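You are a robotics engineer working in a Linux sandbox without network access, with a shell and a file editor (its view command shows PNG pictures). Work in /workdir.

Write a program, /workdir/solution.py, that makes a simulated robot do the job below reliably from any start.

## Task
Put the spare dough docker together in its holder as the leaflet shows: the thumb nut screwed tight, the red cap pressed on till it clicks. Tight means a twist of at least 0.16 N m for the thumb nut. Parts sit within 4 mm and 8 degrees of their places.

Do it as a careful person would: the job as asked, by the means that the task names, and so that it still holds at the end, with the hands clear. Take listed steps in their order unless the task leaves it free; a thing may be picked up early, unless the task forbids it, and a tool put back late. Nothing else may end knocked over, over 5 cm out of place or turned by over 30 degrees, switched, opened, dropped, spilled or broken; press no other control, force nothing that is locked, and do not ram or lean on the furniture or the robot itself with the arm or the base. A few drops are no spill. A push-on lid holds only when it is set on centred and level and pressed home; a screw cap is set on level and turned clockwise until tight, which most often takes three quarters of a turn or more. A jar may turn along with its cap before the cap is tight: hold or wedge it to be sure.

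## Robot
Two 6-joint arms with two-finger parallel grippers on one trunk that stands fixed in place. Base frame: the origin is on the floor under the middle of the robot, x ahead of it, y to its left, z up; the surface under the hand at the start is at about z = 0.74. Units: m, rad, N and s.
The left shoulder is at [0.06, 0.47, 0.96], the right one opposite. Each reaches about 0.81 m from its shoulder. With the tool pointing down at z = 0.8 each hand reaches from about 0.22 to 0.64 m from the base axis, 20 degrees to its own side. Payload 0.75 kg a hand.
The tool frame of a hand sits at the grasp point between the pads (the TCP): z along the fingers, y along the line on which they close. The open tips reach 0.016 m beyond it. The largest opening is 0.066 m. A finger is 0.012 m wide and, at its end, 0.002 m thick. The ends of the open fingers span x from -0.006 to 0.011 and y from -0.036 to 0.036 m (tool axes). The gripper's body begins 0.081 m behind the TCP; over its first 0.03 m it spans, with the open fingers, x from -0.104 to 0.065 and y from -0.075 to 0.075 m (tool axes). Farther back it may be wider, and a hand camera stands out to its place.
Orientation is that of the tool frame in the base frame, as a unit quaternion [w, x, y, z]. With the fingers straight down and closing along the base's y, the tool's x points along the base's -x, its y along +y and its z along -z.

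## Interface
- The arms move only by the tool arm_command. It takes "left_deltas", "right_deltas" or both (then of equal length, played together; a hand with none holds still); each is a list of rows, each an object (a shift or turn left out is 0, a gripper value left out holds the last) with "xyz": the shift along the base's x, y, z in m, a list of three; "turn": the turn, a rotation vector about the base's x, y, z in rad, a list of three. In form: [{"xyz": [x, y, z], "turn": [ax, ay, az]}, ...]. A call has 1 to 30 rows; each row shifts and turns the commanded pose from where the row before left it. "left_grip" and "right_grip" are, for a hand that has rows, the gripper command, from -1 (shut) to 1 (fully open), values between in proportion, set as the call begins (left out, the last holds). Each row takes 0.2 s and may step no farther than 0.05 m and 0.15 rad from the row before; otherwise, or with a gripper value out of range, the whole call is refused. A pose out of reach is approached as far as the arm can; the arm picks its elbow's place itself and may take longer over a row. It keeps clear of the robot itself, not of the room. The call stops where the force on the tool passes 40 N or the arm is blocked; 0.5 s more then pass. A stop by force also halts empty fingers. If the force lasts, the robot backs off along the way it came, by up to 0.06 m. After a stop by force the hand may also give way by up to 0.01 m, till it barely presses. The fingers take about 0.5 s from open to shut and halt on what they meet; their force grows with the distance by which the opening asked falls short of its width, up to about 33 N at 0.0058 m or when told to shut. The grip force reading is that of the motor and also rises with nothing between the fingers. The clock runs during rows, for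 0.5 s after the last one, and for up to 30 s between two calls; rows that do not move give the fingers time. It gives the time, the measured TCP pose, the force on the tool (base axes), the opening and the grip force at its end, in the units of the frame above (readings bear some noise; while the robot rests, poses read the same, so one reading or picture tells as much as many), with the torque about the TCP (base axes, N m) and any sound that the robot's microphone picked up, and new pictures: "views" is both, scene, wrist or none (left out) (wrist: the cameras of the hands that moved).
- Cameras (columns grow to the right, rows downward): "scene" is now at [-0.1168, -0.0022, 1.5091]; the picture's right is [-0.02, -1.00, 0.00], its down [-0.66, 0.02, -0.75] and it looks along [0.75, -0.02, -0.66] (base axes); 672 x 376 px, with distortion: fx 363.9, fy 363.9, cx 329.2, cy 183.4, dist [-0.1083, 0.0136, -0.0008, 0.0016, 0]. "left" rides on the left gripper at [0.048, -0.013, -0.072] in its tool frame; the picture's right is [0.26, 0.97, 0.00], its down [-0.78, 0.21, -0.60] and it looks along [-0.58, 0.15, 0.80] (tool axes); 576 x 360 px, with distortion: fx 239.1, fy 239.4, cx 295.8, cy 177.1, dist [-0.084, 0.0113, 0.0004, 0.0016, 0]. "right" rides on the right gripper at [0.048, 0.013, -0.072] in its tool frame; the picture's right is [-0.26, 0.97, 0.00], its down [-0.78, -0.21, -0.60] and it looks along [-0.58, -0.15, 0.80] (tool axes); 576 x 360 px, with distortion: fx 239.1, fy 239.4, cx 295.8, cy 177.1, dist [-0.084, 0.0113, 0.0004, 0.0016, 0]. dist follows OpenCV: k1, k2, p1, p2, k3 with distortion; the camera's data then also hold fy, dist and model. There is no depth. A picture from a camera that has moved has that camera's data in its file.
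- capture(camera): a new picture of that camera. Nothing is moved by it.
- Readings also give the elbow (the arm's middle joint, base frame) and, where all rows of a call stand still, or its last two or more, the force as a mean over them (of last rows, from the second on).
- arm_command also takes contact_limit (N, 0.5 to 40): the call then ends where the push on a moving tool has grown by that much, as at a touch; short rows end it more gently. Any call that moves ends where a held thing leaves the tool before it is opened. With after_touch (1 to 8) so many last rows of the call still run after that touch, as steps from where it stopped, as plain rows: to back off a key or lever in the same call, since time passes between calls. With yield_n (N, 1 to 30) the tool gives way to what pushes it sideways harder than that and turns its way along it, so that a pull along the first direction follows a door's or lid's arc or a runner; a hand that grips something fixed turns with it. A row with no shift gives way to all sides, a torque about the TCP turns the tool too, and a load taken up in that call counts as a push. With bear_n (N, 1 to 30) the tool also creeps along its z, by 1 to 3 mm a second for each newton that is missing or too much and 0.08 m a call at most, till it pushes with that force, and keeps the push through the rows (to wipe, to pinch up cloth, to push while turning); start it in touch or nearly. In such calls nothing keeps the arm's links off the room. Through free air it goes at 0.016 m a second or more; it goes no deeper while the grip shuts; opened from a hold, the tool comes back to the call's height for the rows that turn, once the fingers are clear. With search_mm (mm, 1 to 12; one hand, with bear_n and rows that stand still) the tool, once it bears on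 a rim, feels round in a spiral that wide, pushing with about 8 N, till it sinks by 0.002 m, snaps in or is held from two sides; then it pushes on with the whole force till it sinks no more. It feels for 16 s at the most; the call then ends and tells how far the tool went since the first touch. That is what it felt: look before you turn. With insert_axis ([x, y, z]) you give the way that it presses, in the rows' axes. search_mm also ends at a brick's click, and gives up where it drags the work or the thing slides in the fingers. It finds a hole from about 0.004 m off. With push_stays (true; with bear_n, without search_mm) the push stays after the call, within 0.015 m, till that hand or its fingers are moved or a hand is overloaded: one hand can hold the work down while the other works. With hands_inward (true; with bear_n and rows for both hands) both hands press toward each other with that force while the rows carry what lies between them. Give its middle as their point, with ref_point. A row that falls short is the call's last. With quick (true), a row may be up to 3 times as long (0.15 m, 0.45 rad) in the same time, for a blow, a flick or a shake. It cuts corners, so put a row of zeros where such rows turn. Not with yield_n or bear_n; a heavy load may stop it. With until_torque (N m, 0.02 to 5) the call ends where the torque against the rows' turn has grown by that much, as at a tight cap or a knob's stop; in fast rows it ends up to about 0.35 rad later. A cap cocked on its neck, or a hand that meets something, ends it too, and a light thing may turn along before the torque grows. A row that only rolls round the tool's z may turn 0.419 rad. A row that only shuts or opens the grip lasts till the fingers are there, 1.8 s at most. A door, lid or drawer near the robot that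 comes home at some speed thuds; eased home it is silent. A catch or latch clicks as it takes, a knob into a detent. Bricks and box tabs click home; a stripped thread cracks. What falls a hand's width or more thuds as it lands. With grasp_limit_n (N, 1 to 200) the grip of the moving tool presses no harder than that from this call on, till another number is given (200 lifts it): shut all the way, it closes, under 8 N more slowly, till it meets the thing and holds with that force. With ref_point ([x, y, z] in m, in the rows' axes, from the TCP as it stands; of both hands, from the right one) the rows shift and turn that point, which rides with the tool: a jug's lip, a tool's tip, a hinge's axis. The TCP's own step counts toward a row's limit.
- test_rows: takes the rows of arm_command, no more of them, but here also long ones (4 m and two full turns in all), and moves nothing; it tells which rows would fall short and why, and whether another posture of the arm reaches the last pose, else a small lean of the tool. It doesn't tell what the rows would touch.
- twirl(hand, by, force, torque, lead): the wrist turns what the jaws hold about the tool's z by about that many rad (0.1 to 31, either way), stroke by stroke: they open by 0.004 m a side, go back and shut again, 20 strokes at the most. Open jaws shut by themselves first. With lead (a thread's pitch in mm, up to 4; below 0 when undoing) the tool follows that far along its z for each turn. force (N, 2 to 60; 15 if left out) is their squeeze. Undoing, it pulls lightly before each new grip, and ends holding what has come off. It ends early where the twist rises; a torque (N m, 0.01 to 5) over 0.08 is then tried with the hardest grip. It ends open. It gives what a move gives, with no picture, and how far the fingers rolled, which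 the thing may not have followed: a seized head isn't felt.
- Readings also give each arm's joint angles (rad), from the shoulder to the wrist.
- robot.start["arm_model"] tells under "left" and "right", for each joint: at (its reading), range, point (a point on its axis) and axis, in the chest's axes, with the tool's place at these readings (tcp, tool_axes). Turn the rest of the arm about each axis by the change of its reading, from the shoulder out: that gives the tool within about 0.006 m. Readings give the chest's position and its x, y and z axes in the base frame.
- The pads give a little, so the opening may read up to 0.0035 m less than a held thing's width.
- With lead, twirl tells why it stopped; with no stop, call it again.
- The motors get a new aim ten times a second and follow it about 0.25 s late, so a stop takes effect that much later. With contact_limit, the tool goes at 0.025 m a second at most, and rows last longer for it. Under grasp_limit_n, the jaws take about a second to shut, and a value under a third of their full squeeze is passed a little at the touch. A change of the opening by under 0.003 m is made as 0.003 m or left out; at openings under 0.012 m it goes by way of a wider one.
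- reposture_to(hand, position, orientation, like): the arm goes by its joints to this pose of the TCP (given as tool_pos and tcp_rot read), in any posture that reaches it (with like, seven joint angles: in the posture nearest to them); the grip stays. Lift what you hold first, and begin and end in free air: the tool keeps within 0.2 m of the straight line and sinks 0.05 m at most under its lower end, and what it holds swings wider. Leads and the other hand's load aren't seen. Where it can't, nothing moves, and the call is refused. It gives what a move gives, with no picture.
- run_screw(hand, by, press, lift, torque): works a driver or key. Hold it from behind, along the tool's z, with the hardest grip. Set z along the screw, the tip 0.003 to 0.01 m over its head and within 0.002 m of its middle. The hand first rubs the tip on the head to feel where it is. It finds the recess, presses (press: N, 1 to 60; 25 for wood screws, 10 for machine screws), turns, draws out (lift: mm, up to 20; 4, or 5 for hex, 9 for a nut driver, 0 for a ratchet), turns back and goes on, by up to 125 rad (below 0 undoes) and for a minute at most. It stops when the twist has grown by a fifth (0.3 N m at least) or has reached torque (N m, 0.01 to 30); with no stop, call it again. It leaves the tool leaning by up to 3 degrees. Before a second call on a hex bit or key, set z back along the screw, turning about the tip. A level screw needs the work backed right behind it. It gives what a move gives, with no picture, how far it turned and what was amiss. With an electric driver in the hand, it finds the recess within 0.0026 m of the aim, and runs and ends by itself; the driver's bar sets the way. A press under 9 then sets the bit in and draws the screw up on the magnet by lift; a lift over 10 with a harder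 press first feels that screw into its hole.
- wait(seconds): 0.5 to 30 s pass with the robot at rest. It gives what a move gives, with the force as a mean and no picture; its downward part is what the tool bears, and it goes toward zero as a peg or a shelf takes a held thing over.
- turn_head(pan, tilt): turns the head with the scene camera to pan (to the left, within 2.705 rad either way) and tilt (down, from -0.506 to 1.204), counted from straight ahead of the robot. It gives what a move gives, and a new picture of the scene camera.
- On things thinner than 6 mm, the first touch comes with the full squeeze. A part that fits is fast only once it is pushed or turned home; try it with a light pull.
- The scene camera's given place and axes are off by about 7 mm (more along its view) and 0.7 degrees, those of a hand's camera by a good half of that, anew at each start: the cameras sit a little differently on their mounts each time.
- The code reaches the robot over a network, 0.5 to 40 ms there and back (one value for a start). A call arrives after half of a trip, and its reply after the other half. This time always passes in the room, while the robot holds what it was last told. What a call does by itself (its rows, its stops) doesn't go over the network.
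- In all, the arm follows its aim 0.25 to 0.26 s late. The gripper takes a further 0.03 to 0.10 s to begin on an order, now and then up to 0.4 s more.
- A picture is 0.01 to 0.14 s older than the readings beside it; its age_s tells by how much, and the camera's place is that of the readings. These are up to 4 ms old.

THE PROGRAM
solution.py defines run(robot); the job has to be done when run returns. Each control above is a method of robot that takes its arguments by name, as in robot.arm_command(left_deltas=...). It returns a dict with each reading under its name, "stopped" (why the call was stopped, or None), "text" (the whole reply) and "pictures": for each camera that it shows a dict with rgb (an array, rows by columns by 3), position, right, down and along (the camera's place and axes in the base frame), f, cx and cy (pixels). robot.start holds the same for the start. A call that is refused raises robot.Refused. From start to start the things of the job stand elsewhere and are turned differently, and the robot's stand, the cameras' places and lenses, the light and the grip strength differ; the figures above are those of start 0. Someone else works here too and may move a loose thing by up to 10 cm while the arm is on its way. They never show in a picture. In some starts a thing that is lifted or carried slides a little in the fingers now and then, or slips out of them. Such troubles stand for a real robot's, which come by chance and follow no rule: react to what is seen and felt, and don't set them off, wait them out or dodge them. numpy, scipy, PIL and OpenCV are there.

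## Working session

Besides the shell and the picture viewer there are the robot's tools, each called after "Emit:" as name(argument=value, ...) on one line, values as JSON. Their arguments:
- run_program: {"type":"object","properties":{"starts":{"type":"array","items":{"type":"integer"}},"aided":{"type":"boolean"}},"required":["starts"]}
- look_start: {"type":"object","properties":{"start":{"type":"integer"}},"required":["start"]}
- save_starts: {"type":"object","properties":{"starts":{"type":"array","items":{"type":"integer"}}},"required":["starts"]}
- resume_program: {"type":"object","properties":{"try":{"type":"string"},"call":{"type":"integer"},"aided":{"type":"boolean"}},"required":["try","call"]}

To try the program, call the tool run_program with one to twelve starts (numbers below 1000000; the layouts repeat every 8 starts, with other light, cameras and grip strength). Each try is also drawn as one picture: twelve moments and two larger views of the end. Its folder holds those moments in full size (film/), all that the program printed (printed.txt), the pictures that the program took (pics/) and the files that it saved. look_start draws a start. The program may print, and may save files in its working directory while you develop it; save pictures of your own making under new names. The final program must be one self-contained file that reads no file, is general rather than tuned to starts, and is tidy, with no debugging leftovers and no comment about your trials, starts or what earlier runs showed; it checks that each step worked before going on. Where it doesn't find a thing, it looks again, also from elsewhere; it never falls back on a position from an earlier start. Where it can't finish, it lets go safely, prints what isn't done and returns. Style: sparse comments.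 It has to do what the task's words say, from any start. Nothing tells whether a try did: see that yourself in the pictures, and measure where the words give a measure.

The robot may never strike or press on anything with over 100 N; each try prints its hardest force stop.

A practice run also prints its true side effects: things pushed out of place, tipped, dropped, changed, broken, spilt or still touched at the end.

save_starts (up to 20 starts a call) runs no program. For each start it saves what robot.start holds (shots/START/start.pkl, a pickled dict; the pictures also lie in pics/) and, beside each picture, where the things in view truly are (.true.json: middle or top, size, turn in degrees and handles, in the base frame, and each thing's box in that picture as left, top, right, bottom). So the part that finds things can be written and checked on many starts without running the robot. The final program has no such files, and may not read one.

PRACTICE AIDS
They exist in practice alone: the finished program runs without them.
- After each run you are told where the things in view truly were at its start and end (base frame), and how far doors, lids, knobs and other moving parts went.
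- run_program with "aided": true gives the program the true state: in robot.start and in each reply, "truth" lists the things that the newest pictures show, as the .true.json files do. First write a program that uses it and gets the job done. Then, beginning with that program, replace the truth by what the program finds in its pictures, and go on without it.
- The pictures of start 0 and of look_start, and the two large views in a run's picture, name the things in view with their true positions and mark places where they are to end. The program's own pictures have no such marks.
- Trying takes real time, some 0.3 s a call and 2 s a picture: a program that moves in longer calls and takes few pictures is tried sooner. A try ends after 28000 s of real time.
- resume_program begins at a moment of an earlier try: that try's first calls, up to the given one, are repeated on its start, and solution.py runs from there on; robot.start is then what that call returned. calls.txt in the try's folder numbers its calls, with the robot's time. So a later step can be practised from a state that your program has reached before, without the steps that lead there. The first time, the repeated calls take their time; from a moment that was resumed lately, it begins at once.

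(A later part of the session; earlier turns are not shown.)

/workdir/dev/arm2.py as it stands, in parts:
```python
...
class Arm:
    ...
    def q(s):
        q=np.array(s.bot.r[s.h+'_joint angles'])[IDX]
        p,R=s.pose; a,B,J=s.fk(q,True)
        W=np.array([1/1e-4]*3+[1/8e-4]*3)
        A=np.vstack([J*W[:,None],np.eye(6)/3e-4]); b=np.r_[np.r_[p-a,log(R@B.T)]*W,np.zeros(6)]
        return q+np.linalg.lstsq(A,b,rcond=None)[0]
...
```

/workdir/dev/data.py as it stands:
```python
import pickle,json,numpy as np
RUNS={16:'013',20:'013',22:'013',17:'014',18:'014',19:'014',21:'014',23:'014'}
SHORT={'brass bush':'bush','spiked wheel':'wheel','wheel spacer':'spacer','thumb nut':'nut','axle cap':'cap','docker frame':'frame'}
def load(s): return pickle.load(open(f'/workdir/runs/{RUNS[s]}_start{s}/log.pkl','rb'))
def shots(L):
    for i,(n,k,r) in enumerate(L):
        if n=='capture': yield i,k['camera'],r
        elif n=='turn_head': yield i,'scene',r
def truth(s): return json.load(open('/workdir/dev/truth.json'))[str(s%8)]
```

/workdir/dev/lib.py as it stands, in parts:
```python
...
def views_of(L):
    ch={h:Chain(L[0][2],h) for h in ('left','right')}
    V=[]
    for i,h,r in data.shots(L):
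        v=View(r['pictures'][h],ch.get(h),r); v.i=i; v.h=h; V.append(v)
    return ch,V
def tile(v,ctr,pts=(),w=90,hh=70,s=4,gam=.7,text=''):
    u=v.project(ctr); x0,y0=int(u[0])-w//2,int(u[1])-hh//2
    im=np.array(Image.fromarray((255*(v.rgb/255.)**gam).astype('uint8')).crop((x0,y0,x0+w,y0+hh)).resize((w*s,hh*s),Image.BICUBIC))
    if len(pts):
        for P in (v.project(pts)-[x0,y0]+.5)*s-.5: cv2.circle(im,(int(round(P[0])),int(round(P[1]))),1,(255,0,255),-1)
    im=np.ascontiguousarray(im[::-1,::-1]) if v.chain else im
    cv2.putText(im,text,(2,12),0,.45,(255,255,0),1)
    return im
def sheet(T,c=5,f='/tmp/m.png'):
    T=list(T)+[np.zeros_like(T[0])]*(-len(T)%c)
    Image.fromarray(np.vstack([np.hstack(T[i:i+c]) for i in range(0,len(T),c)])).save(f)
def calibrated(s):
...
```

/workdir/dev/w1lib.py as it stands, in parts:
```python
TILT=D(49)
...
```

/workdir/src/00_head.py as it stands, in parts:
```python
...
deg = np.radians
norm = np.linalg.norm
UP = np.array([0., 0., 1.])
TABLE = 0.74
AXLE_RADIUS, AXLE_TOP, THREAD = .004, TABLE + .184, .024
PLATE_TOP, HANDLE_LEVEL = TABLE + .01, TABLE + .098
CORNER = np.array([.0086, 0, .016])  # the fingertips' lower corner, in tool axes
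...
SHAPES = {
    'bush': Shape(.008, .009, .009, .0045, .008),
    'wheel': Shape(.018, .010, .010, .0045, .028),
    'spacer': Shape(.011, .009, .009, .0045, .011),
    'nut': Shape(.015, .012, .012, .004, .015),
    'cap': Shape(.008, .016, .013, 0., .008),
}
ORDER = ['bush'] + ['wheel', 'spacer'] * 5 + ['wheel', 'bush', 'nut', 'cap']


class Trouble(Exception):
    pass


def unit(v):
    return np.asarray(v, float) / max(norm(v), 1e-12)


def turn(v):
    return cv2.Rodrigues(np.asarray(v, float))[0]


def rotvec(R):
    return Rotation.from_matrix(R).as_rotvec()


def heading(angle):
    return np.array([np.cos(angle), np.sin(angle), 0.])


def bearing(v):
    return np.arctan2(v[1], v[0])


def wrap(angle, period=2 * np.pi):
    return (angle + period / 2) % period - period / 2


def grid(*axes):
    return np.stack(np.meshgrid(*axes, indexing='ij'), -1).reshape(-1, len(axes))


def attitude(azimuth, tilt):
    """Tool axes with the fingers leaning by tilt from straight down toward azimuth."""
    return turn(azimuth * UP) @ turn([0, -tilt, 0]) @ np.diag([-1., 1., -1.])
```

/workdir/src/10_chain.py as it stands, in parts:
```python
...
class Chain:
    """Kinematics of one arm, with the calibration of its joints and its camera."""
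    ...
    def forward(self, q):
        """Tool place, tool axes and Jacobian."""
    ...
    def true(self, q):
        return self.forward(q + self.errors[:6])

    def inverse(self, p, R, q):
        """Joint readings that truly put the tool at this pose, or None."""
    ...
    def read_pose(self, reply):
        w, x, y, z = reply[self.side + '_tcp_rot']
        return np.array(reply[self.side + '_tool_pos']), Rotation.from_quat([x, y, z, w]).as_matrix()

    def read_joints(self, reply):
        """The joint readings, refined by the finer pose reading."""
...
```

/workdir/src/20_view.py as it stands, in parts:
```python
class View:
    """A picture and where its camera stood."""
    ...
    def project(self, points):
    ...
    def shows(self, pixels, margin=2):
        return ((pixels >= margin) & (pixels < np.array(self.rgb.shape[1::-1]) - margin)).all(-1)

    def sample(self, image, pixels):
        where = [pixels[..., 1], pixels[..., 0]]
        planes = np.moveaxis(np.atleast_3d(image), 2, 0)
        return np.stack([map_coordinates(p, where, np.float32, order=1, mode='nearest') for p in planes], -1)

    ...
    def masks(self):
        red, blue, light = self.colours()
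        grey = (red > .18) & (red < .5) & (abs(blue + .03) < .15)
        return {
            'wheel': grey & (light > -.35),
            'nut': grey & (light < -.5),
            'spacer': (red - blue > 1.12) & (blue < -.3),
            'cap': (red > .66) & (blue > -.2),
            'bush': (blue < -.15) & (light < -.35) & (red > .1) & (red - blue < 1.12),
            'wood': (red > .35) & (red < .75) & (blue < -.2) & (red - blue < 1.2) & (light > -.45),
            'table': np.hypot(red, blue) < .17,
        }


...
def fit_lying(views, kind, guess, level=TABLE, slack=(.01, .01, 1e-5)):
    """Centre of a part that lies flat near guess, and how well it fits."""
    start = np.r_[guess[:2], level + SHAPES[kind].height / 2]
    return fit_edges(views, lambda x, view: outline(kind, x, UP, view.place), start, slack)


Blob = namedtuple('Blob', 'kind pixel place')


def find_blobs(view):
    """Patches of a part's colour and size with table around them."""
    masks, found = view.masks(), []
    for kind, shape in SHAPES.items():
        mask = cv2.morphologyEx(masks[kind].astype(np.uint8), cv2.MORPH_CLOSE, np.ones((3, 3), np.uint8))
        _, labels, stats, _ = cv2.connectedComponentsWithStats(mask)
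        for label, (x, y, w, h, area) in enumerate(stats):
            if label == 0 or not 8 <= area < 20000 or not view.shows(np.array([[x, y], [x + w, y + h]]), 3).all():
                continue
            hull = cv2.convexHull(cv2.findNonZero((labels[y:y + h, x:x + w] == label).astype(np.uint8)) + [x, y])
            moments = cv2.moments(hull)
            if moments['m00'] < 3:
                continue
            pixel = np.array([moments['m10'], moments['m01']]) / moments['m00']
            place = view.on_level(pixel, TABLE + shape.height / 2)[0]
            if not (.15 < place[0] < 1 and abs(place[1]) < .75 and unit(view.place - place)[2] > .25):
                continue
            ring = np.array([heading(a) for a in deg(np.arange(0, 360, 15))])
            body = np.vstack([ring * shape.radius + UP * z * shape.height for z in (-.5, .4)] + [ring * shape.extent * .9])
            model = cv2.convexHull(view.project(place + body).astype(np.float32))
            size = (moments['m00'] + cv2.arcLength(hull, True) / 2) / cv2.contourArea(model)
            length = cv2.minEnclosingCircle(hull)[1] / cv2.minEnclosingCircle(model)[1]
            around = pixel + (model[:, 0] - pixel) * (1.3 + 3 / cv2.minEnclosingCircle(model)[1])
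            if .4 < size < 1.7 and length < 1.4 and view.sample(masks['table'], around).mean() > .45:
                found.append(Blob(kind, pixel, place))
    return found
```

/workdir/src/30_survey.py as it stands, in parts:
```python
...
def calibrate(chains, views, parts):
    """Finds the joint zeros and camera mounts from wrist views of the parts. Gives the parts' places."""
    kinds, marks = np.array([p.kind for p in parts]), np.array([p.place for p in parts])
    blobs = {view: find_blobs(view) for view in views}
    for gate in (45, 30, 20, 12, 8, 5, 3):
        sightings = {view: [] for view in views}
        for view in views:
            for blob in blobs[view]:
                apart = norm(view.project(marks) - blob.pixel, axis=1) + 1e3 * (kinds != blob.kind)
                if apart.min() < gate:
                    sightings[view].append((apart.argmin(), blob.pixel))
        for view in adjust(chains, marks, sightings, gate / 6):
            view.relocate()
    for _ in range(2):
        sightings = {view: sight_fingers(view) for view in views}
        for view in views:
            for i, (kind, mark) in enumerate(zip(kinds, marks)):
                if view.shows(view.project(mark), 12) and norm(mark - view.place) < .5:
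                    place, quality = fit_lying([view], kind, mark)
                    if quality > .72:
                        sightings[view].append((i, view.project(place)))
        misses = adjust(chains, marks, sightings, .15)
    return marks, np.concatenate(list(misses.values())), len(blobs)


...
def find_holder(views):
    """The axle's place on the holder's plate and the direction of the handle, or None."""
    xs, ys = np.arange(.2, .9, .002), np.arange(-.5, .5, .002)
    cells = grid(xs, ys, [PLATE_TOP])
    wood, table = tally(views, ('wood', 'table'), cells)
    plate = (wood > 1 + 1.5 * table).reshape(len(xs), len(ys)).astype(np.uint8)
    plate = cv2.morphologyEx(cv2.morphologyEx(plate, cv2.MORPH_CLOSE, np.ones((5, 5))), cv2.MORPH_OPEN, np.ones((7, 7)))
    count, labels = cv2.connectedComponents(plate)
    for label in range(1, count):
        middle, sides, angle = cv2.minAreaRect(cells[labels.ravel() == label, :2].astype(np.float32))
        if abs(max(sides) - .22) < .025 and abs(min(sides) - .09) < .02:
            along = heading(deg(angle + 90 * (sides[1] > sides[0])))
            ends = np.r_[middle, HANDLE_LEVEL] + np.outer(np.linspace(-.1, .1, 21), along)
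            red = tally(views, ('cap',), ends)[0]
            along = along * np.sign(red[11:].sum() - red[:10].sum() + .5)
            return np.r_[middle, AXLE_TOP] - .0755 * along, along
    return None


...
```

View /tmp/a.png

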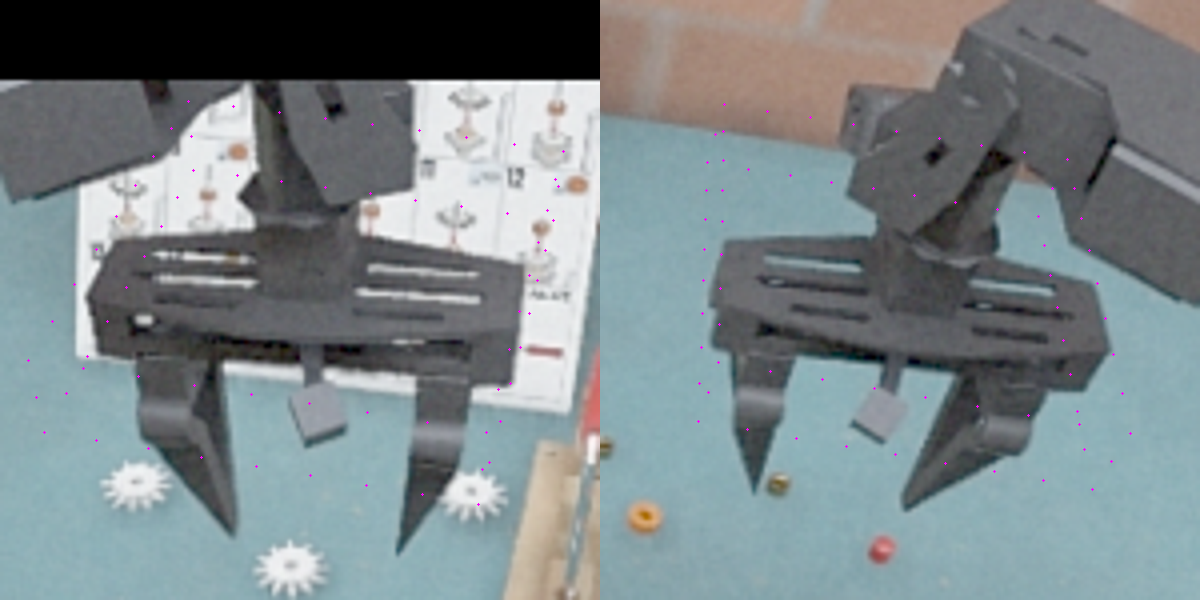

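```bash
cd /workdir && sed -i 's/cv2.MORPH_OPEN, np.ones((7, 7)))/cv2.MORPH_OPEN, np.ones((15, 15)))/' src/30_survey.py && python3 - <<'E'
s=open('src/30_survey.py').read()
s=s.replace('''    """Finds the joint zeros and camera mounts from wrist views of the parts. Gives the parts' places."""''',
'''    """Finds the joint zeros and camera mounts from wrist views of the parts; tells whether that held."""''')
s=s.replace('''    return marks, np.concatenate(list(misses.values())), len(blobs)
''','''    good = [sum((misses[view] < 1).sum() - 2 for view in views if view.chain is chain) for chain in chains]
    return min(good) >= 15


def register(scene, parts):
    """Corrects the place and axes of the scene camera from parts whose places are known."""
    pairs = [(min((p.place for p in parts if p.kind == blob.kind), key=lambda m: norm(m - blob.place)), blob.pixel)
             for blob in find_blobs(scene) if any(p.kind == blob.kind for p in parts)]
    marks, pixels = (np.array(column) for column in zip(*pairs))
    place, axes = scene.place, scene.axes

    def misses(x):
        scene.place, scene.axes = place + x[:3] * .02, turn(x[3:] * .02) @ axes
        return np.r_[(scene.project(marks) - pixels).ravel(), x / 2]

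    misses(least_squares(misses, np.zeros(6), loss='soft_l1').x)


def spike_phase(views, centre):
    """The bearing of one spike of a level wheel."""
    angles, total = deg(np.arange(0, 360, 3)), 0
    ring = np.array([heading(angle) for angle in angles])
    for view in views:
        pixels = view.project(centre + .023 * ring)
        weight = np.clip(ring @ unit((view.place - centre) * [1, 1, 0]) + .6, 0, 1) * view.shows(pixels)
        tone = view.sample(view.rgb, pixels)[:, 0]
        total += (weight * (tone - tone.mean()) * np.exp(12j * angles)).sum() / norm(view.place - centre)
    return np.angle(total) / 12


def take_stock(views):
    """The parts that lie flat on the table in these views."""
    groups = []
    for view in views:
        for blob in find_blobs(view):
            place, quality = fit_lying([view], blob.kind, blob.place)
            if quality > .65:
                group = next((g for g in groups if g[0][0] == blob.kind and norm(g[0][1] - place) < .012), None)
                if group is None:
                    groups.append(group := [])
                group.append((blob.kind, place, view))
    parts = []
    for group in sorted(groups, key=lambda g: (-len(g), g[0][0] in ('wheel', 'bush'))):
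        (kind, *_), places, seen_in = zip(*group)
        place = np.median(places, 0)
        apart = all(norm(p.place - place) > .8 * (SHAPES[kind].extent + SHAPES[p.kind].extent) for p in parts)
        if apart and len(group) >= min(2, len(views)):
            parts.append(Part(kind, place, spike_phase(seen_in, place) if kind == 'wheel' else 0))
    return parts
''')
open('src/30_survey.py','w').write(s)
s=open('src/20_view.py').read()
s=s.replace("Blob = namedtuple('Blob', 'kind pixel place')\n\n\n","")
s=s.replace("if .4 < size < 1.7 and length < 1.4 and view.sample(masks['table'], around).mean() > .45:",
"solid = area > .4 * moments['m00']\n            if solid and .4 < size < 1.7 and length < 1.4 and view.sample(masks['table'], around).mean() > .45:")
open('src/20_view.py','w').write(s)
s=open('src/00_head.py').read()
s=s.replace("ORDER = [","Blob = namedtuple('Blob', 'kind pixel place')\nPart = namedtuple('Part', 'kind place phase')\nORDER = [")
open('src/00_head.py','w').write(s)
E
cat > /tmp/t.py <<'E'
import sys; sys.path.insert(0,'/workdir/dev')
from lib import *
from collections import Counter
for s in data.RUNS:
    ch,V=views_of(data.load(s)); T=[t for t in data.truth(s) if t['kind']!='frame']
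    t0=time.time(); P0=take_stock(V[:1])
    W=[v for v in V if v.h=='left'][:7]+[v for v in V if v.h=='right'][:7]
    ok=calibrate(list(ch.values()),W,P0)
    P=take_stock(W); register(V[0],P); P1=take_stock(V[:1])
    c=lambda P:''.join(str(sum(p.kind==k for p in P)) for k in SHAPES)
    E=np.array([min((p.place-q.place for q in P if q.kind==p.kind),key=norm) for p in P1])*1e3
    ph=[np.degrees(wrap(p.phase-deg(min((t for t in T if t['kind']=='wheel'),key=lambda t:norm(p.place-t['c']))['yaw']),deg(30))) for p in P if p.kind=='wheel']
    ph1=[np.degrees(wrap(p.phase-deg(min((t for t in T if t['kind']=='wheel'),key=lambda t:norm(p.place-t['c']))['yaw']),deg(30))) for p in P1 if p.kind=='wheel']
    print(s,ok,c(P0),c(P),c(P1),np.sort(norm(E,axis=1))[-3:],np.round(ph,1),np.round(ph1,1),round(time.time()-t0,1))
E
python3 /tmp/t.py
```

```text
16 True 26521 16511 16521 [  3.3    4.72 395.91] [ 0.1 -0.3  0.4  0.2 -0.  -0.1] [ 0.4 -0.   1.3 -0.5  0.   0.6] 4.3
20 True 26521 26511 26511 [1.59 1.9  2.57] [-0.4 -0.3  0.  -0.2 -0.3 -0.8] [ 0.4 -0.4 -0.  -0.3  0.4 -0.6] 4.2
22 True 06511 26511 06511 [1.27 1.3  1.35] [ 0.6  0.3  0.8  0.4 -0.9 -0. ] [-0.3 -0.3 -1.   0.9  0.   0.1] 3.5
17 True 26511 26511 26511 [0.86 1.06 3.01] [ 0.  -0.6  0.4  0.  -0.4 -0.4] [ 0.6 -0.4 -0.9  0.1  0.  -0. ] 4.1
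18 True 26511 26511 26511 [1.42 1.81 2.18] [0.4 0.  0.6 0.3 0.6 0.5] [ 0.4  1.1 -0.1  0.8  0.5  0.4] 3.8
19 True 16521 16511 16521 [  1.44   2.65 857.51] [1.5 1.3 0.9 0.9 0.6 1.1] [1.5 1.4 1.2 1.2 1.5 1.2] 3.9
21 True 06511 26511 06511 [2.07 2.12 2.79] [-0.   1.   0.9  0.4  0.8 -0.1] [ 0.8  1.1  0.2 -0.1 -0.5  0.2] 3.7
23 True 26511 26511 26511 [1.49 2.27 2.4 ] [0.3 0.  0.4 0.2 0.1 0.8] [ 0.2 -0.8 -0.2 -0.8 -0.4 -0.5] 4.1
```

```bash
cd /workdir && cat > /tmp/t3.py <<'E'
import sys; sys.path.insert(0,'/workdir/dev')
from lib import *
T=[]
for s,k in ((16,0),(19,0),(21,0),(22,0)):
    ch,V,M=calibrated(s); m=[m for kk,m in M if kk=='bush']; y=-.07 if s!=19 else .03
    m=min(m,key=lambda m:abs(m[1]-y))
    W=[V[0]]+[v for v in V[1:] if v.shows(v.project(m),12) and v.h=='right'][:7]
    B=[b for b in find_blobs(V[0]) if b.kind=='bush']
    row=[];row2=[]
    for v in W:
        mm=m if v.chain else min(B,key=lambda b:norm(b.place-m)).place
        x,q=fit_lying([v],'bush',mm)
        row.append(tile(v,x,[],w=36,hh=28,s=4,text='%.2f'%q))
        rgb=v.rgb; k=v.masks(); v.rgb=(np.dstack([k['bush'],k['table']*.5,k['wood']])*255).astype('uint8'); row2.append(tile(v,x,[],w=36,hh=28,s=4)); v.rgb=rgb
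    T+=row+[row[0]*0]*(8-len(row))+row2+[row[0]*0]*(8-len(row))
sheet(T,c=8)
E
python3 /tmp/t3.py
```

```text
(no output)
```

View /tmp/m.png

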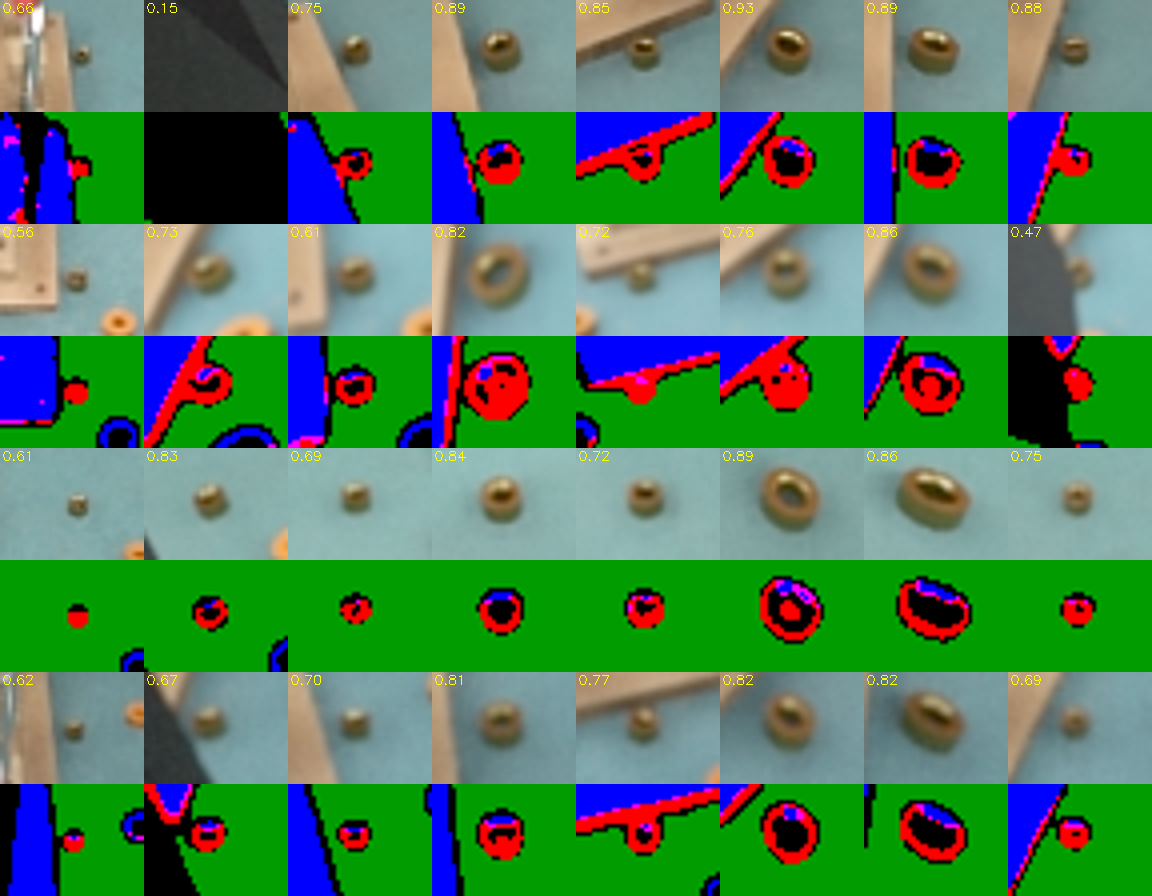

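```bash
cd /workdir && python3 - <<'E'
s=open('src/20_view.py').read()
s=s.replace("'bush': (blue < -.15) & (light < -.35) & (red > .1) & (red - blue < 1.12),","'bush': (blue < -.15) & (light < -.3) & (red > .1) & (red < .7 - .2 * blue),")
open('src/20_view.py','w').write(s)
s=open('src/30_survey.py').read()
a=s.index('def take_stock(')
s=s[:a]+'''def take_stock(views):
    """The parts that lie flat on the table in these views."""
    groups = []
    for blob in (blob for view in views for blob in find_blobs(view)):
        group = next((g for g in groups if g[0].kind == blob.kind and norm(g[0].place - blob.place) < .012), None)
        if group is None:
            groups.append(group := [])
        group.append(blob)
    parts = []
    for group in sorted(groups, key=lambda g: -len(g) * (.4 if g[0].kind in ('wheel', 'bush') else 1)):
        kind, guess = group[0].kind, np.median([blob.place for blob in group], 0)
        if any(norm(p.place - guess) < .8 * (SHAPES[kind].extent + SHAPES[p.kind].extent) for p in parts):
            continue
        fits = {view: fit_lying([view], kind, guess) for view in views if view.shows(view.project(guess))}
        good = [view for view in fits if fits[view][1] > (.65 if view.chain else .45)]
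        if len(good) >= min(3, len(views)):
            place = np.median([fits[view][0] for view in good], 0)
            parts.append(Part(kind, place, spike_phase(good, place) if kind == 'wheel' else 0))
    return parts
'''
open('src/30_survey.py','w').write(s)
E
python3 /tmp/t.py
```

```text
16 True 26521 26511 26521 [  4.87   5.1  399.42] [-0.3  0.1  0.1  0.4  0.   0.2] [ 0.6  0.3  1.5 -0.1  0.3  0.7] 4.8
20 True 26521 26511 26521 [  1.67   1.69 303.84] [-0.  -0.5 -0.3 -0.2 -0.8 -0.5] [ 0.5 -0.2  0.1 -0.2  0.5 -0.6] 4.2
22 True 16511 26511 16511 [1.66 2.69 2.71] [ 0.5  0.2  0.8  0.4 -0.9 -0. ] [-0.  -0.3 -0.9  1.   0.   0.3] 3.7
17 True 26511 26511 26511 [1.58 2.67 3.12] [ 0.  -0.6  0.5  0.  -0.3 -0.4] [ 0.9 -0.2 -0.8  0.3  0.3  0.1] 4.4
18 True 26511 26511 26511 [2.47 2.57 2.63] [0.3 0.5 0.  0.3 0.5 0.6] [ 0.5  1.2 -0.1  0.8  0.5  0.5] 4.2
19 True 26521 16511 26521 [  3.3  195.63 857.71] [0.9 1.5 1.3 1.1 0.9 0.7] [1.5 1.4 1.2 1.2 1.5 1.2] 4.3
21 True 26511 26511 26511 [3.37 4.09 5.02] [ 0.8 -0.1  0.7  0.3  0.9 -0.2] [ 0.9  1.2  0.3  0.  -0.4  0.4] 4.0
23 True 26511 26511 26511 [2.14 2.23 2.44] [ 0.3  0.3  0.2  0.7 -0.4  0.1] [ 0.3 -0.6 -0.  -0.7 -0.3 -0.4] 4.6
```

```bash
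cd /workdir && cat > /tmp/t3.py <<'E'
import sys; sys.path.insert(0,'/workdir/dev')
from lib import *
for s in (19,22):
    ch,V,M=calibrated(s); m=[m for kk,m in M if kk=='bush']; y=-.07 if s!=19 else .03
    m=min(m,key=lambda m:abs(m[1]-y))
    W=[v for v in V if v.h=='left'][:7]+[v for v in V if v.h=='right'][:7]
    register(V[0],take_stock(W))
    for v in [V[0]]+W:
        B=[b for b in find_blobs(v) if norm(b.place-m)<.02]
        print(s,v.h,[(b.kind,((b.place-m)*1e3).round(1)[:2]) for b in B],round(fit_lying([v],'bush',m)[1],2),round(norm(v.place-m),2))
E
python3 /tmp/t3.py
```

```text
19 scene [('bush', array([-1.3,  1. ]))] 0.68 1.01
19 left [] 0.12 0.51
19 left [] 0.15 0.41
19 left [] 0.2 0.34
19 left [] 0.68 0.56
19 left [('bush', array([-0.4,  0.1]))] 0.51 0.39
19 left [('bush', array([0.3, 1.8]))] 0.66 0.36
19 left [] 0.4 0.52
19 right [] 0.73 0.49
19 right [('bush', array([-0.7,  3.3]))] 0.61 0.42
19 right [] 0.82 0.33
19 right [] 0.72 0.53
19 right [] 0.76 0.38
19 right [('bush', array([0.5, 0.5]))] 0.86 0.36
19 right [('bush', array([ 0.9, -0.1]))] 0.47 0.5
22 scene [('bush', array([0.2, 3.8]))] 0.53 1.08
22 left [] 0.0 0.65
22 left [] 0.16 0.54
22 left [] 0.58 0.46
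22 left [] 0.48 0.69
22 left [] 0.23 0.52
22 left [] 0.62 0.48
22 left [] 0.25 0.64
22 right [('bush', array([0.8, 1.3]))] 0.67 0.51
22 right [('bush', array([0.8, 0.1]))] 0.7 0.49
22 right [('bush', array([-0.3,  0.2]))] 0.81 0.37
22 right [] 0.77 0.46
22 right [('bush', array([ 0.3, -0. ]))] 0.82 0.38
22 right [('bush', array([ 0.2, -0.1]))] 0.82 0.43
22 right [('bush', array([-0.6,  0.4]))] 0.69 0.52
```

```bash
cd /workdir && cat > /tmp/t3.py <<'E'
import sys; sys.path.insert(0,'/workdir/dev')
from lib import *
s=19
ch,V=views_of(data.load(s)); P0=take_stock(V[:1])
W=[v for v in V if v.h=='left'][:7]+[v for v in V if v.h=='right'][:7]
ok=calibrate(list(ch.values()),W,P0)
for c in ch.values(): print('    ',np.degrees(c.errors[:9]),c.errors[9:]*1e3)
for c in calibrated(s)[0].values(): print('    ',np.degrees(c.errors[:9]),c.errors[9:]*1e3)
print([(p.kind,p.place[:2]) for p in take_stock(W)])
for v in W: print([(b.place[:2]*1e3).round() for b in find_blobs(v) if b.kind=='bush'], [round(fit_lying([v],'bush',np.array(p))[1],2) for p in ([.523,-.020,.7445],[.659,-.16,.7445])])
E
python3 /tmp/t3.py
```

```text
     [-0.42  0.65 -0.4  -1.52  3.83  0.82 -0.22 -0.42 -0.23] [-7.73  1.52  8.07]
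     [ 1.78  0.54 -0.41 -2.09 -1.18 -1.25 -0.07 -0.43 -0.26] [ 3.52  5.44 -1.68]
     [-0.42  0.62 -0.35 -1.52  3.8   0.78 -0.23 -0.41 -0.25] [-7.75  1.51  8.09]
     [ 1.75  0.49 -0.3  -2.05 -1.25 -1.27 -0.09 -0.47 -0.27] [ 3.59  5.4  -1.67]
[('spacer', array([ 0.48, -0.05])), ('spacer', array([ 0.49, -0.11])), ('spacer', array([ 0.42, -0.05])), ('cap', array([ 0.55, -0.14])), ('nut', array([ 0.52, -0.23])), ('spacer', array([ 0.4 , -0.18])), ('spacer', array([ 0.58, -0.19])), ('wheel', array([0.44, 0.27])), ('wheel', array([0.63, 0.21])), ('wheel', array([0.41, 0.13])), ('wheel', array([0.57, 0.39])), ('wheel', array([0.5 , 0.15])), ('wheel', array([0.35, 0.29])), ('bush', array([ 0.52, -0.02]))]
[] [np.float64(0.12), np.float64(0.02)]
[array([416., -46.]), array([ 485., -110.])] [np.float64(0.16), np.float64(0.18)]
[array([ 657., -154.])] [np.float64(0.2), np.float64(0.53)]
[array([420., -45.]), array([479., -43.]), array([ 485., -104.]), array([ 578., -182.])] [np.float64(0.68), np.float64(0.41)]
[array([422., -41.]), array([480., -44.]), array([522., -20.]), array([ 397., -175.]), array([ 487., -109.])] [np.float64(0.49), np.float64(0.58)]
[array([477., -43.]), array([ 395., -175.]), array([523., -18.]), array([ 485., -107.]), array([ 579., -184.]), array([ 659., -157.])] [np.float64(0.67), np.float64(0.51)]
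[array([ 658., -157.])] [np.float64(0.4), np.float64(0.51)]
[array([ 391., -187.]), array([419., -53.]), array([478., -52.]), array([ 483., -113.]), array([ 581., -189.])] [np.float64(0.74), np.float64(0.3)]
[array([413., -51.]), array([ 390., -178.]), array([472., -48.]), array([ 478., -108.]), array([522., -16.]), array([ 575., -183.]), array([ 659., -158.])] [np.float64(0.59), np.float64(0.52)]
[array([ 577., -184.]), array([ 658., -158.])] [np.float64(0.82), np.float64(0.66)]
[array([ 399., -192.]), array([ 580., -192.]), array([ 488., -116.]), array([ 660., -160.]), array([482., -53.])] [np.float64(0.67), np.float64(0.55)]
[array([478., -57.]), array([ 659., -158.])] [np.float64(0.74), np.float64(0.78)]
[array([523., -19.]), array([ 660., -157.])] [np.float64(0.86), np.float64(0.52)]
[array([ 484., -114.]), array([479., -49.]), array([ 577., -187.]), array([523., -20.]), array([ 660., -158.])] [np.float64(0.42), np.float64(0.45)]
```

```bash
cd /workdir && python3 - <<'E'
s=open('src/30_survey.py').read()
s=s.replace("if fits[view][1] > (.65 if view.chain else .45)]\n        if len(good) >= min(3, len(views)):","if fits[view][1] > .47]\n        if min(len(good), len(group)) >= min(2, len(views)):")
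open('src/30_survey.py','w').write(s)
s=open('src/00_head.py').read()
s=s.replace('''class Trouble(Exception):
    pass
''','''class Trouble(Exception):
    """The job cannot go on."""


class Setback(Exception):
    """A step failed and may be tried again."""
''')
s=s.replace("ORDER = [","Hold = namedtuple('Hold', 'kind centre axis')  # a part in the hand, in tool axes\nORDER = [")
s=s.replace("PLATE_TOP, HANDLE","TILT = deg(49)\nHIGH = AXLE_TOP + .065\nPLATE_TOP, HANDLE")
open('src/00_head.py','w').write(s)
E
python3 /tmp/t.py | cut -c1-50
cat > src/40_arm.py <<'E'


class Link:
    """The robot and its newest readings."""

    def __init__(self, robot):
        self.robot, self.reply = robot, robot.start

    def call(self, name, **arguments):
        self.reply = getattr(self.robot, name)(**arguments)
        return self.reply

    def picture(self, camera):
        return self.robot.capture(camera=camera)['pictures'][camera]


class Arm:
    """Moves one arm in joint space, allowing for the play and sag of its joints."""

    def __init__(self, link, side):
        self.link, self.side, self.chain = link, side, Chain(link.reply, side)
        self.outward = np.sign(self.chain.shoulder[1])
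        self.resync()

    def resync(self):
        self.command, self.command_pose = self.q, self.chain.read_pose(self.link.reply)

    def reading(self, name):
        return np.array(self.link.reply[f'{self.side}_{name}'])

    @property
    def q(self):
        return self.chain.read_joints(self.link.reply)

    @property
    def axes(self):
        return self.chain.true(self.q)[1]

    def point(self, at=CORNER, q=None):
        p, R, _ = self.chain.true(self.q if q is None else q)
        return p + R @ at

    def radial(self, place):
        return bearing(place - self.chain.shoulder)

    def reach(self, place):
        return norm((place - self.chain.shoulder)[:2])

    def solve(self, place, R=None, at=CORNER, near=None):
        """Joints that bring the tool's point at to place, with the wrist unflipped or as in near; else None."""
        R = attitude(self.radial(place), TILT) if R is None else R
        waist = self.radial(place) * np.sign(self.chain.axes[0, 2])
        seeds = [near] if near is not None else [np.array([waist, .5, 1.4, 0, pitch, 0]) for pitch in (.6, -.6)]
        found = [self.chain.inverse(place - R @ at, R, seed) for seed in seeds]
        return min((q for q in found if q is not None), key=lambda q: abs(q[3]), default=None)

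    def need(self, *arguments, **options):
        q = self.solve(*arguments, **options)
        if q is None:
            raise Setback(f'the {self.side} arm cannot reach there')
        return q

    def lead(self, goal, q, boost=0):
        """The command that brings the joints from q to goal and leaves the others in the middle of their play."""
        falling = np.array([2.5, 10 + 45 * self.reach(self.point(q=goal)), 14, 3, 7, 3]) / 1e3
        rising = np.array([-2.5, 4, -3, -3, -3, -3]) / 1e3
        moving = goal - np.where(goal > q, rising, falling) + boost * np.sign(goal - q)
        return np.where(abs(goal - q) > 2e-4, moving, q - (falling + rising) / 2)

    def send(self, commands, step=.02, rest=1, opening=None, **options):
        """Plays joint commands as rows; gives why it stopped, or None."""
        rows = []
        for goal in commands:
            way = norm(self.chain.forward(goal)[0] - self.command_pose[0])
            count = int(max(way / step, abs(goal - self.command).max() / .07)) + 1
            for q in np.linspace(self.command, goal, count + 1)[1:]:
                (p, R, _), (old_p, old_R) = self.chain.forward(q), self.command_pose
                # The robot rounds each row, so round here and carry the remainder.
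                shift, twist = (p - old_p).round(4), deg(np.degrees(rotvec(R @ old_R.T)).round(2))
                rows.append({'xyz': shift.tolist(), 'turn': twist.tolist()})
                self.command_pose = old_p + shift, turn(twist) @ old_R
            self.command = goal
        rows += [{}] * rest
        if opening is not None:
            options[f'{self.side}_grip'] = float(np.clip(opening / .033 - 1, -1, 1))
        for first in range(0, len(rows), 30):
            reply = self.link.call('arm_command', **{f'{self.side}_deltas': rows[first:first + 30]}, **options)
            if reply['stopped'] or 'now the measured' in reply['text']:
                self.resync()
                return reply['stopped'] or 'fell short'
        return None

    def go(self, *path, **options):
        stop = self.send([self.lead(b, a) for a, b in zip((self.q,) + path, path)], **options)
        if stop and stop != 'fell short':
            raise Setback(f'the {self.side} arm stopped: {stop}')

    def travel(self, goal):
        """A long move through free air."""
        command = np.clip(self.lead(goal, self.q), *self.chain.limits.T)
        p, R, _ = self.chain.forward(command)
        try:
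            reply = self.link.call('reposture_to', hand=self.side, position=p.tolist(),
                                   orientation=np.roll(Rotation.from_matrix(R).as_quat(), 1).tolist(),
                                   like=np.insert(command, 2, 0).tolist())
        except self.link.robot.Refused:
            return self.go(goal)
        self.command, self.command_pose = command, (p, R)
        if reply['stopped']:
            self.resync()
            raise Setback(f"the {self.side} arm stopped: {reply['stopped']}")

    def grip(self, opening):
        self.send([], rest=3, opening=opening)

    def look(self):
        return View(self.link.picture(self.side), self.chain, self.link.reply)

    def swung(self, q, shift):
        """The joints q with the hand taken sideways, to the left, by the waist."""
        return q + np.eye(6)[0] * shift / self.reach(self.point(q=q)) * np.sign(self.chain.axes[0, 2])

    def motion(self, at):
        """How the tool's point moves and the tool turns with each joint."""
        _, R, J = self.chain.true(self.q)
        return J[:3] + np.cross(J[3:].T, R @ at).T, J[3:]

    def trim(self, goal, at, tolerance, rounds=10):
        """Sets the point where sinking by the shoulder will take it to goal; gives the miss that is left."""
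        boost, across = np.zeros(6), turn(-self.radial(goal) * UP)[:2]
        for left in range(rounds, -1, -1):
            q, place, (moves, turns) = self.q, self.point(at), self.motion(at)
            landing = across @ (np.eye(3) - np.outer(moves[:, 1], UP) / moves[2, 1])
            miss = landing @ (goal - place)
            wrong = abs(miss) > tolerance
            if not wrong.any() or not left:
                return miss
            wrist = turns[:, 3:]
            pitch = np.r_[0, 0, 0, wrist.T @ np.linalg.solve(wrist @ wrist.T + 1e-3 * np.eye(3), across[1])]
            levers = np.array([pitch, np.eye(6)[0]])[wrong].T
            change = levers @ np.linalg.solve((landing @ moves @ levers)[wrong], miss[wrong])
            self.send([self.lead(q + change, q, boost)])
            stuck = (self.q - q) * np.sign(change) < abs(change) / 3
            boost = (boost + [7e-4, 0, 0, 1e-3, 2e-3, 1e-3]) * stuck

    def sink(self, depth, at=CORNER):
        """Lowers the point with the shoulder alone, which keeps its place over the goal."""
        q = self.q
        if self.send([self.lead(q - np.eye(6)[1] * depth / self.motion(at)[0][2, 1], q)], step=.006):
            raise Setback(f'the {self.side} arm stopped on its way down')

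    def relax(self):
        self.send([self.lead(self.q, self.q)])
E
cat > src/50_plan.py <<'E'


def hand_points(opening):
    """Points over the gripper, in tool axes, and the room that each should keep."""
    fingers = [[x, side * (opening / 2 + y), CORNER[2] - back]
               for back in (0, .005, .012, .022, .035, .06, .085) for side in (-1, 1)
               for x in np.linspace(CORNER[0] + .2 * back, CORNER[0] - .01 - .35 * min(back, .06), 3)
               for y in (0, min(.0015 + .445 * back, .028))]
    rail = grid([-.035, 0, .035], np.linspace(-.075, .075, 7), [-.081, -.11])
    cameras = np.vstack([grid([-.104, -.07], [-.028, 0, .028], [-.081, -.12]), grid([.062], [-.022, .022], [-.075, -.095])])
    wrist = grid([-.035, .035], [-.035, .035], [-.14, -.17, -.2, -.23])
    points = np.vstack([fingers, rail, cameras, wrist])
    return points, np.minimum(.002 + .12 * (CORNER[2] - points[:, 2]), .012)


class Room:
    """What stands on the table."""
    # From and to along the handle, half width and top of the plate, the block, the cheeks with the handle.
    HOLDER = np.array([[-.035, .186, .045, PLATE_TOP], [-.014, .072, .017, TABLE + .026], [.042, .195, .017, TABLE + .112]])

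    def __init__(self, tip, along, parts):
        self.tip, self.along, self.parts = tip, along, parts

    def distances(self, points, but):
        x, y, _ = ((points - self.tip) @ turn(bearing(self.along) * UP)).T
        z = points[:, 2]
        gaps = [np.array([np.maximum(near - x, x - far), abs(y) - half, z - top]) for near, far, half, top in self.HOLDER]
        posts = [(self.tip, SHAPES['wheel'].extent, AXLE_TOP)]
        posts += [(p.place, SHAPES[p.kind].extent, TABLE + SHAPES[p.kind].height) for p in self.parts if p is not but]
        gaps += [np.array([norm((points - place)[:, :2], axis=1) - radius, z - top]) for place, radius, top in posts]
        return np.min([norm(np.maximum(gap, 0), axis=0) + np.minimum(gap.max(0), 0) for gap in gaps], 0)

    def clearance(self, arm, postures, opening, but=None):
        """The least room that the gripper has to spare in these postures."""
        points, margins = hand_points(opening)
        poses = [arm.chain.true(q) for q in postures]
        return (self.distances(np.vstack([p + points @ R.T for p, R, _ in poses]), but) - np.tile(margins, len(poses))).min()


Pick = namedtuple('Pick', 'cost clearance arm part azimuth goal high looks over')


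def opening_for(kind):
    return 2 * SHAPES[kind].radius + (.008 if kind == 'wheel' else .013)


def plan_pick(room, arm, part, azimuth):
    """The postures for taking a part with the fingers pointing toward azimuth, or None."""
    R, goal = attitude(azimuth, TILT), np.r_[part.place[:2], TABLE + (.004 if part.kind == 'wheel' else .001)]
    down = arm.solve(goal, R)
    if down is None:
        return None
    drift = .3 * heading(arm.radial(goal))
    over = arm.solve(goal + .013 * (UP + drift), R, near=down)
    look = arm.solve(goal + .035 * UP - .015 * heading(azimuth), R, near=down)
    high = arm.solve(np.r_[(goal - .02 * heading(azimuth))[:2], HIGH])
    if over is None or look is None or high is None:
        return None
    yaw, opening = wrap(azimuth - arm.radial(goal)), opening_for(part.kind)
    options = []
    for shift in (.04 * arm.outward, -.04 * arm.outward):
        aside = arm.swung(look, shift)
        path = [down, over, look, *np.linspace(aside, high, 5), *np.linspace(look, high, 5)]
        options.append((min(room.clearance(arm, path, opening, part), .004), aside))
    clearance, aside = max(options, key=lambda option: option[0])
    straight_wrist = max(0, .2 - min(abs(down[4]), abs(look[4]))) + (down[4] * look[4] < 0)
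    stretched = max(0, .45 - down[2])
    cost = yaw ** 2 + 3 * straight_wrist + stretched + (.004 - clearance) * (30 if clearance > 0 else 300)
    return Pick(cost, clearance, arm, part, azimuth, goal, high, (aside, look), over)


def best_pick(room, arms, parts, around=None):
    """The easiest way to take one of the parts. Wheels are gripped between their spikes."""
    plans = []
    for part in parts:
        for arm in arms:
            middle = arm.radial(part.place) if around is None else around
            if part.kind == 'wheel':
                middle += wrap(part.phase + deg(15) - middle, deg(30))
            yaws = [0] if around is not None else range(-60, 61, 30 if part.kind == 'wheel' else 15)
            if arm.reach(part.place) < .76:
                plans += [plan_pick(room, arm, part, middle + deg(yaw)) for yaw in yaws]
    return min((plan for plan in plans if plan and plan.clearance > -.004), key=lambda plan: plan.cost, default=None)
E
cat > /tmp/t4.py <<'E'
import sys; sys.path.insert(0,'/workdir/dev')
from lib import *
class Fake: pass
for s in data.RUNS:
    L=data.load(s); f=Fake(); f.start=L[0][2]; link=Link(f); arms=[Arm(link,h) for h in ('left','right')]
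    T=data.truth(s); y=[t for t in T if t['kind']=='frame'][0]['c'][1]
    room=Room(np.array([.535,y,.924]),heading(0),[Part(t['kind'],np.array(t['c']),deg(t['yaw'])) for t in T if t['kind']!='frame'])
    t0=time.time(); out=[]
    for k in ORDER:
        p=best_pick(room,arms,[p for p in room.parts if p.kind==k])
        if p is None: out.append(k+' NONE'); continue
        out.append('%s%s y%.0f c%.0f q5:%.0f q4:%.0f'%(k[0],p.arm.side[0].upper(),np.degrees(p.azimuth-p.arm.radial(p.goal)),p.clearance*1e3,np.degrees(p.over[4]),np.degrees(p.over[3]))+(' q3:%.0f'%np.degrees(p.over[2]) if p.over[2]<.6 else ''))
        room.parts=[x for x in room.parts if x is not p.part]
    print(s%8,round(time.time()-t0),' | '.join(out))
print(np.degrees(arms[0].chain.limits).T)
E
python3 /tmp/t4.py
```

```text
16 True 26521 26511 26521 [  4.73   4.9  399.11] [
20 True 26521 26511 26521 [  1.69   1.72 303.74] [
22 True 16511 26511 16511 [1.55 2.42 2.75] [ 0.5  
17 True 26511 26511 26511 [1.54 2.6  3.11] [ 0.  -
18 True 26511 26512 26511 [2.2  2.5  2.83] [0.3 0.
19 True 26521 26511 26521 [  2.57   2.88 859.01] [
21 True 26511 26511 26511 [4.1  4.14 4.32] [ 0.7 -
23 True 26511 26511 26511 [2.21 2.53 2.67] [ 0.3  
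0 4 bR y-15 c4 q5:-16 q4:68 | wL y-3 c4 q5:-27 q4:-8 | sR y0 c4 q5:-18 q4:0 | wL y-8 c4 q5:-17 q4:-29 | sR y0 c4 q5:-28 q4:0 | wL y11 c4 q5:-29 q4:25 | sR y0 c4 q5:-18 q4:0 | wL y2 c4 q5:-11 q4:13 | sR y0 c4 q5:-14 q4:0 | wL y11 c4 q5:-11 q4:95 | sR y0 c4 q5:-11 q4:0 | wL y4 c4 q5:-8 q4:27 | bR y30 c-2 q5:35 q4:54 | nR y0 c4 q5:-49 q4:0 | cR y0 c4 q5:-21 q4:0
4 5 bR y0 c4 q5:-13 q4:-0 | wL y-1 c4 q5:-30 q4:-2 | sR y0 c4 q5:-15 q4:-0 | wL y-1 c4 q5:-15 q4:-4 | sR y0 c4 q5:-31 q4:-0 | wL y2 c4 q5:-24 q4:5 | sR y0 c4 q5:-34 q4:-0 | wL y9 c4 q5:18 q4:-28 | sR y0 c4 q5:-19 q4:-0 | wL y11 c4 q5:-14 q4:52 | sR y15 c4 q5:17 q4:59 | wL y3 c4 q5:-10 q4:19 | bR y15 c4 q5:-15 q4:-90 | nR y0 c4 q5:-18 q4:-0 | cR y-15 c4 q5:16 q4:-67
6 6 bR y0 c4 q5:-11 q4:-0 | wL y-1 c4 q5:-21 q4:-3 | sR y0 c4 q5:-24 q4:-0 | wR y-2 c4 q5:-16 q4:8 | sR y0 c4 q5:-34 q4:-0 | wL y-4 c4 q5:-32 q4:-10 | sR y0 c4 q5:-30 q4:-0 | wL y-10 c4 q5:-15 q4:-47 | sR y0 c4 q5:-17 q4:-0 | wL y-11 c4 q5:-12 q4:-69 | sR y15 c4 q5:15 q4:81 | wL y2 c4 q5:12 q4:-9 | bR y15 c1 q5:15 q4:74 | nR y0 c4 q5:-48 q4:-0 | cR y0 c4 q5:-19 q4:-0
1 6 bR y-15 c4 q5:18 q4:-55 | wL y1 c4 q5:-13 q4:3 | sR y0 c4 q5:-18 q4:-0 | wL y6 c4 q5:-14 q4:26 | sR y0 c4 q5:-30 q4:-0 | wL y6 c4 q5:-24 q4:17 | sR y0 c4 q5:-16 q4:-0 | wL y13 c4 q5:-34 q4:28 | sR y0 c4 q5:-13 q4:-0 | wL y4 c4 q5:-19 q4:12 | sR y15 c4 q5:-15 q4:-81 | wL y-26 c4 q5:26 q4:80 | bR y15 c4 q5:17 q4:56 | nR y0 c4 q5:-26 q4:-0 | cR y0 c4 q5:-11 q4:-0
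2 5 bR y15 c4 q5:19 q4:48 | wR y-3 c4 q5:20 q4:-8 | sR y0 c4 q5:-16 q4:-0 | wL y5 c4 q5:-44 q4:10 | sR y0 c4 q5:-24 q4:-0 | wL y10 c4 q5:-15 q4:41 | sR y0 c4 q5:-13 q4:-0 | wL y-10 c4 q5:-29 q4:-23 | sL y-15 c4 q5:16 q4:63 | wL y13 c4 q5:-15 q4:61 | sR y15 c4 q5:-15 q4:-80 | wL y-22 c4 q5:24 q4:62 | bL y15 c4 q5:-16 q4:69 | nL y0 c4 q5:16 q4:0 | cR y15 c4 q5:-16 q4:-72
3 6 bR y15 c4 q5:16 q4:64 | wL y4 c4 q5:-45 q4:7 | sR y0 c4 q5:-15 q4:-0 | wL y4 c4 q5:-15 q4:17 | sR y0 c4 q5:-33 q4:-0 | wL y7 c4 q5:-19 q4:25 | sR y0 c4 q5:-16 q4:-0 | wL y9 c4 q5:-32 q4:21 | sR y0 c4 q5:-10 q4:-0 | wL y15 c4 q5:-26 q4:38 | sR y-15 c4 q5:-17 q4:66 | wL y26 c4 q5:26 q4:-75 | bR y30 c0 q5:30 q4:71 | nR y0 c4 q5:-21 q4:-0 | cR y0 c4 q5:-10 q4:-0
5 4 bR y15 c4 q5:-15 q4:-79 | wL y-3 c4 q5:-12 q4:-15 | sR y0 c4 q5:-23 q4:0 | wR y-5 c4 q5:14 q4:-19 | sR y0 c4 q5:-28 q4:0 | wL y-9 c4 q5:-36 q4:-18 | sR y0 c4 q5:-16 q4:0 | wL y-10 c4 q5:-21 q4:-31 | sR y-15 c4 q5:-15 q4:75 | wR y15 c4 q5:-22 q4:-45 | sR y0 c2 q5:-13 q4:0 | wL y27 c4 q5:27 q4:-75 | bR y-15 c4 q5:16 q4:-67 | nR y0 c4 q5:-18 q4:0 | cR y-15 c4 q5:-16 q4:71
7 5 bR y15 c4 q5:16 q4:65 | wL y-2 c4 q5:-25 q4:-5 | sR y0 c4 q5:-12 q4:0 | wL y2 c4 q5:-16 q4:8 | sR y0 c4 q5:-33 q4:0 | wL y2 c4 q5:-35 q4:5 | sL y0 c4 q5:19 q4:0 | wL y-3 c4 q5:-18 q4:-10 | sR y0 c4 q5:-20 q4:0 | wL y3 c4 q5:-16 q4:12 | sR y-15 c4 q5:-16 q4:70 | wL y-15 c4 q5:18 q4:55 | bR y-15 c4 q5:-16 q4:68 | nR y0 c4 q5:-34 q4:0 | cR y0 c4 q5:-20 q4:0
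[[-175. -104.    2. -175. -105. -175.]
 [ 175.   70.  178.  175.  126.  175.]]
```

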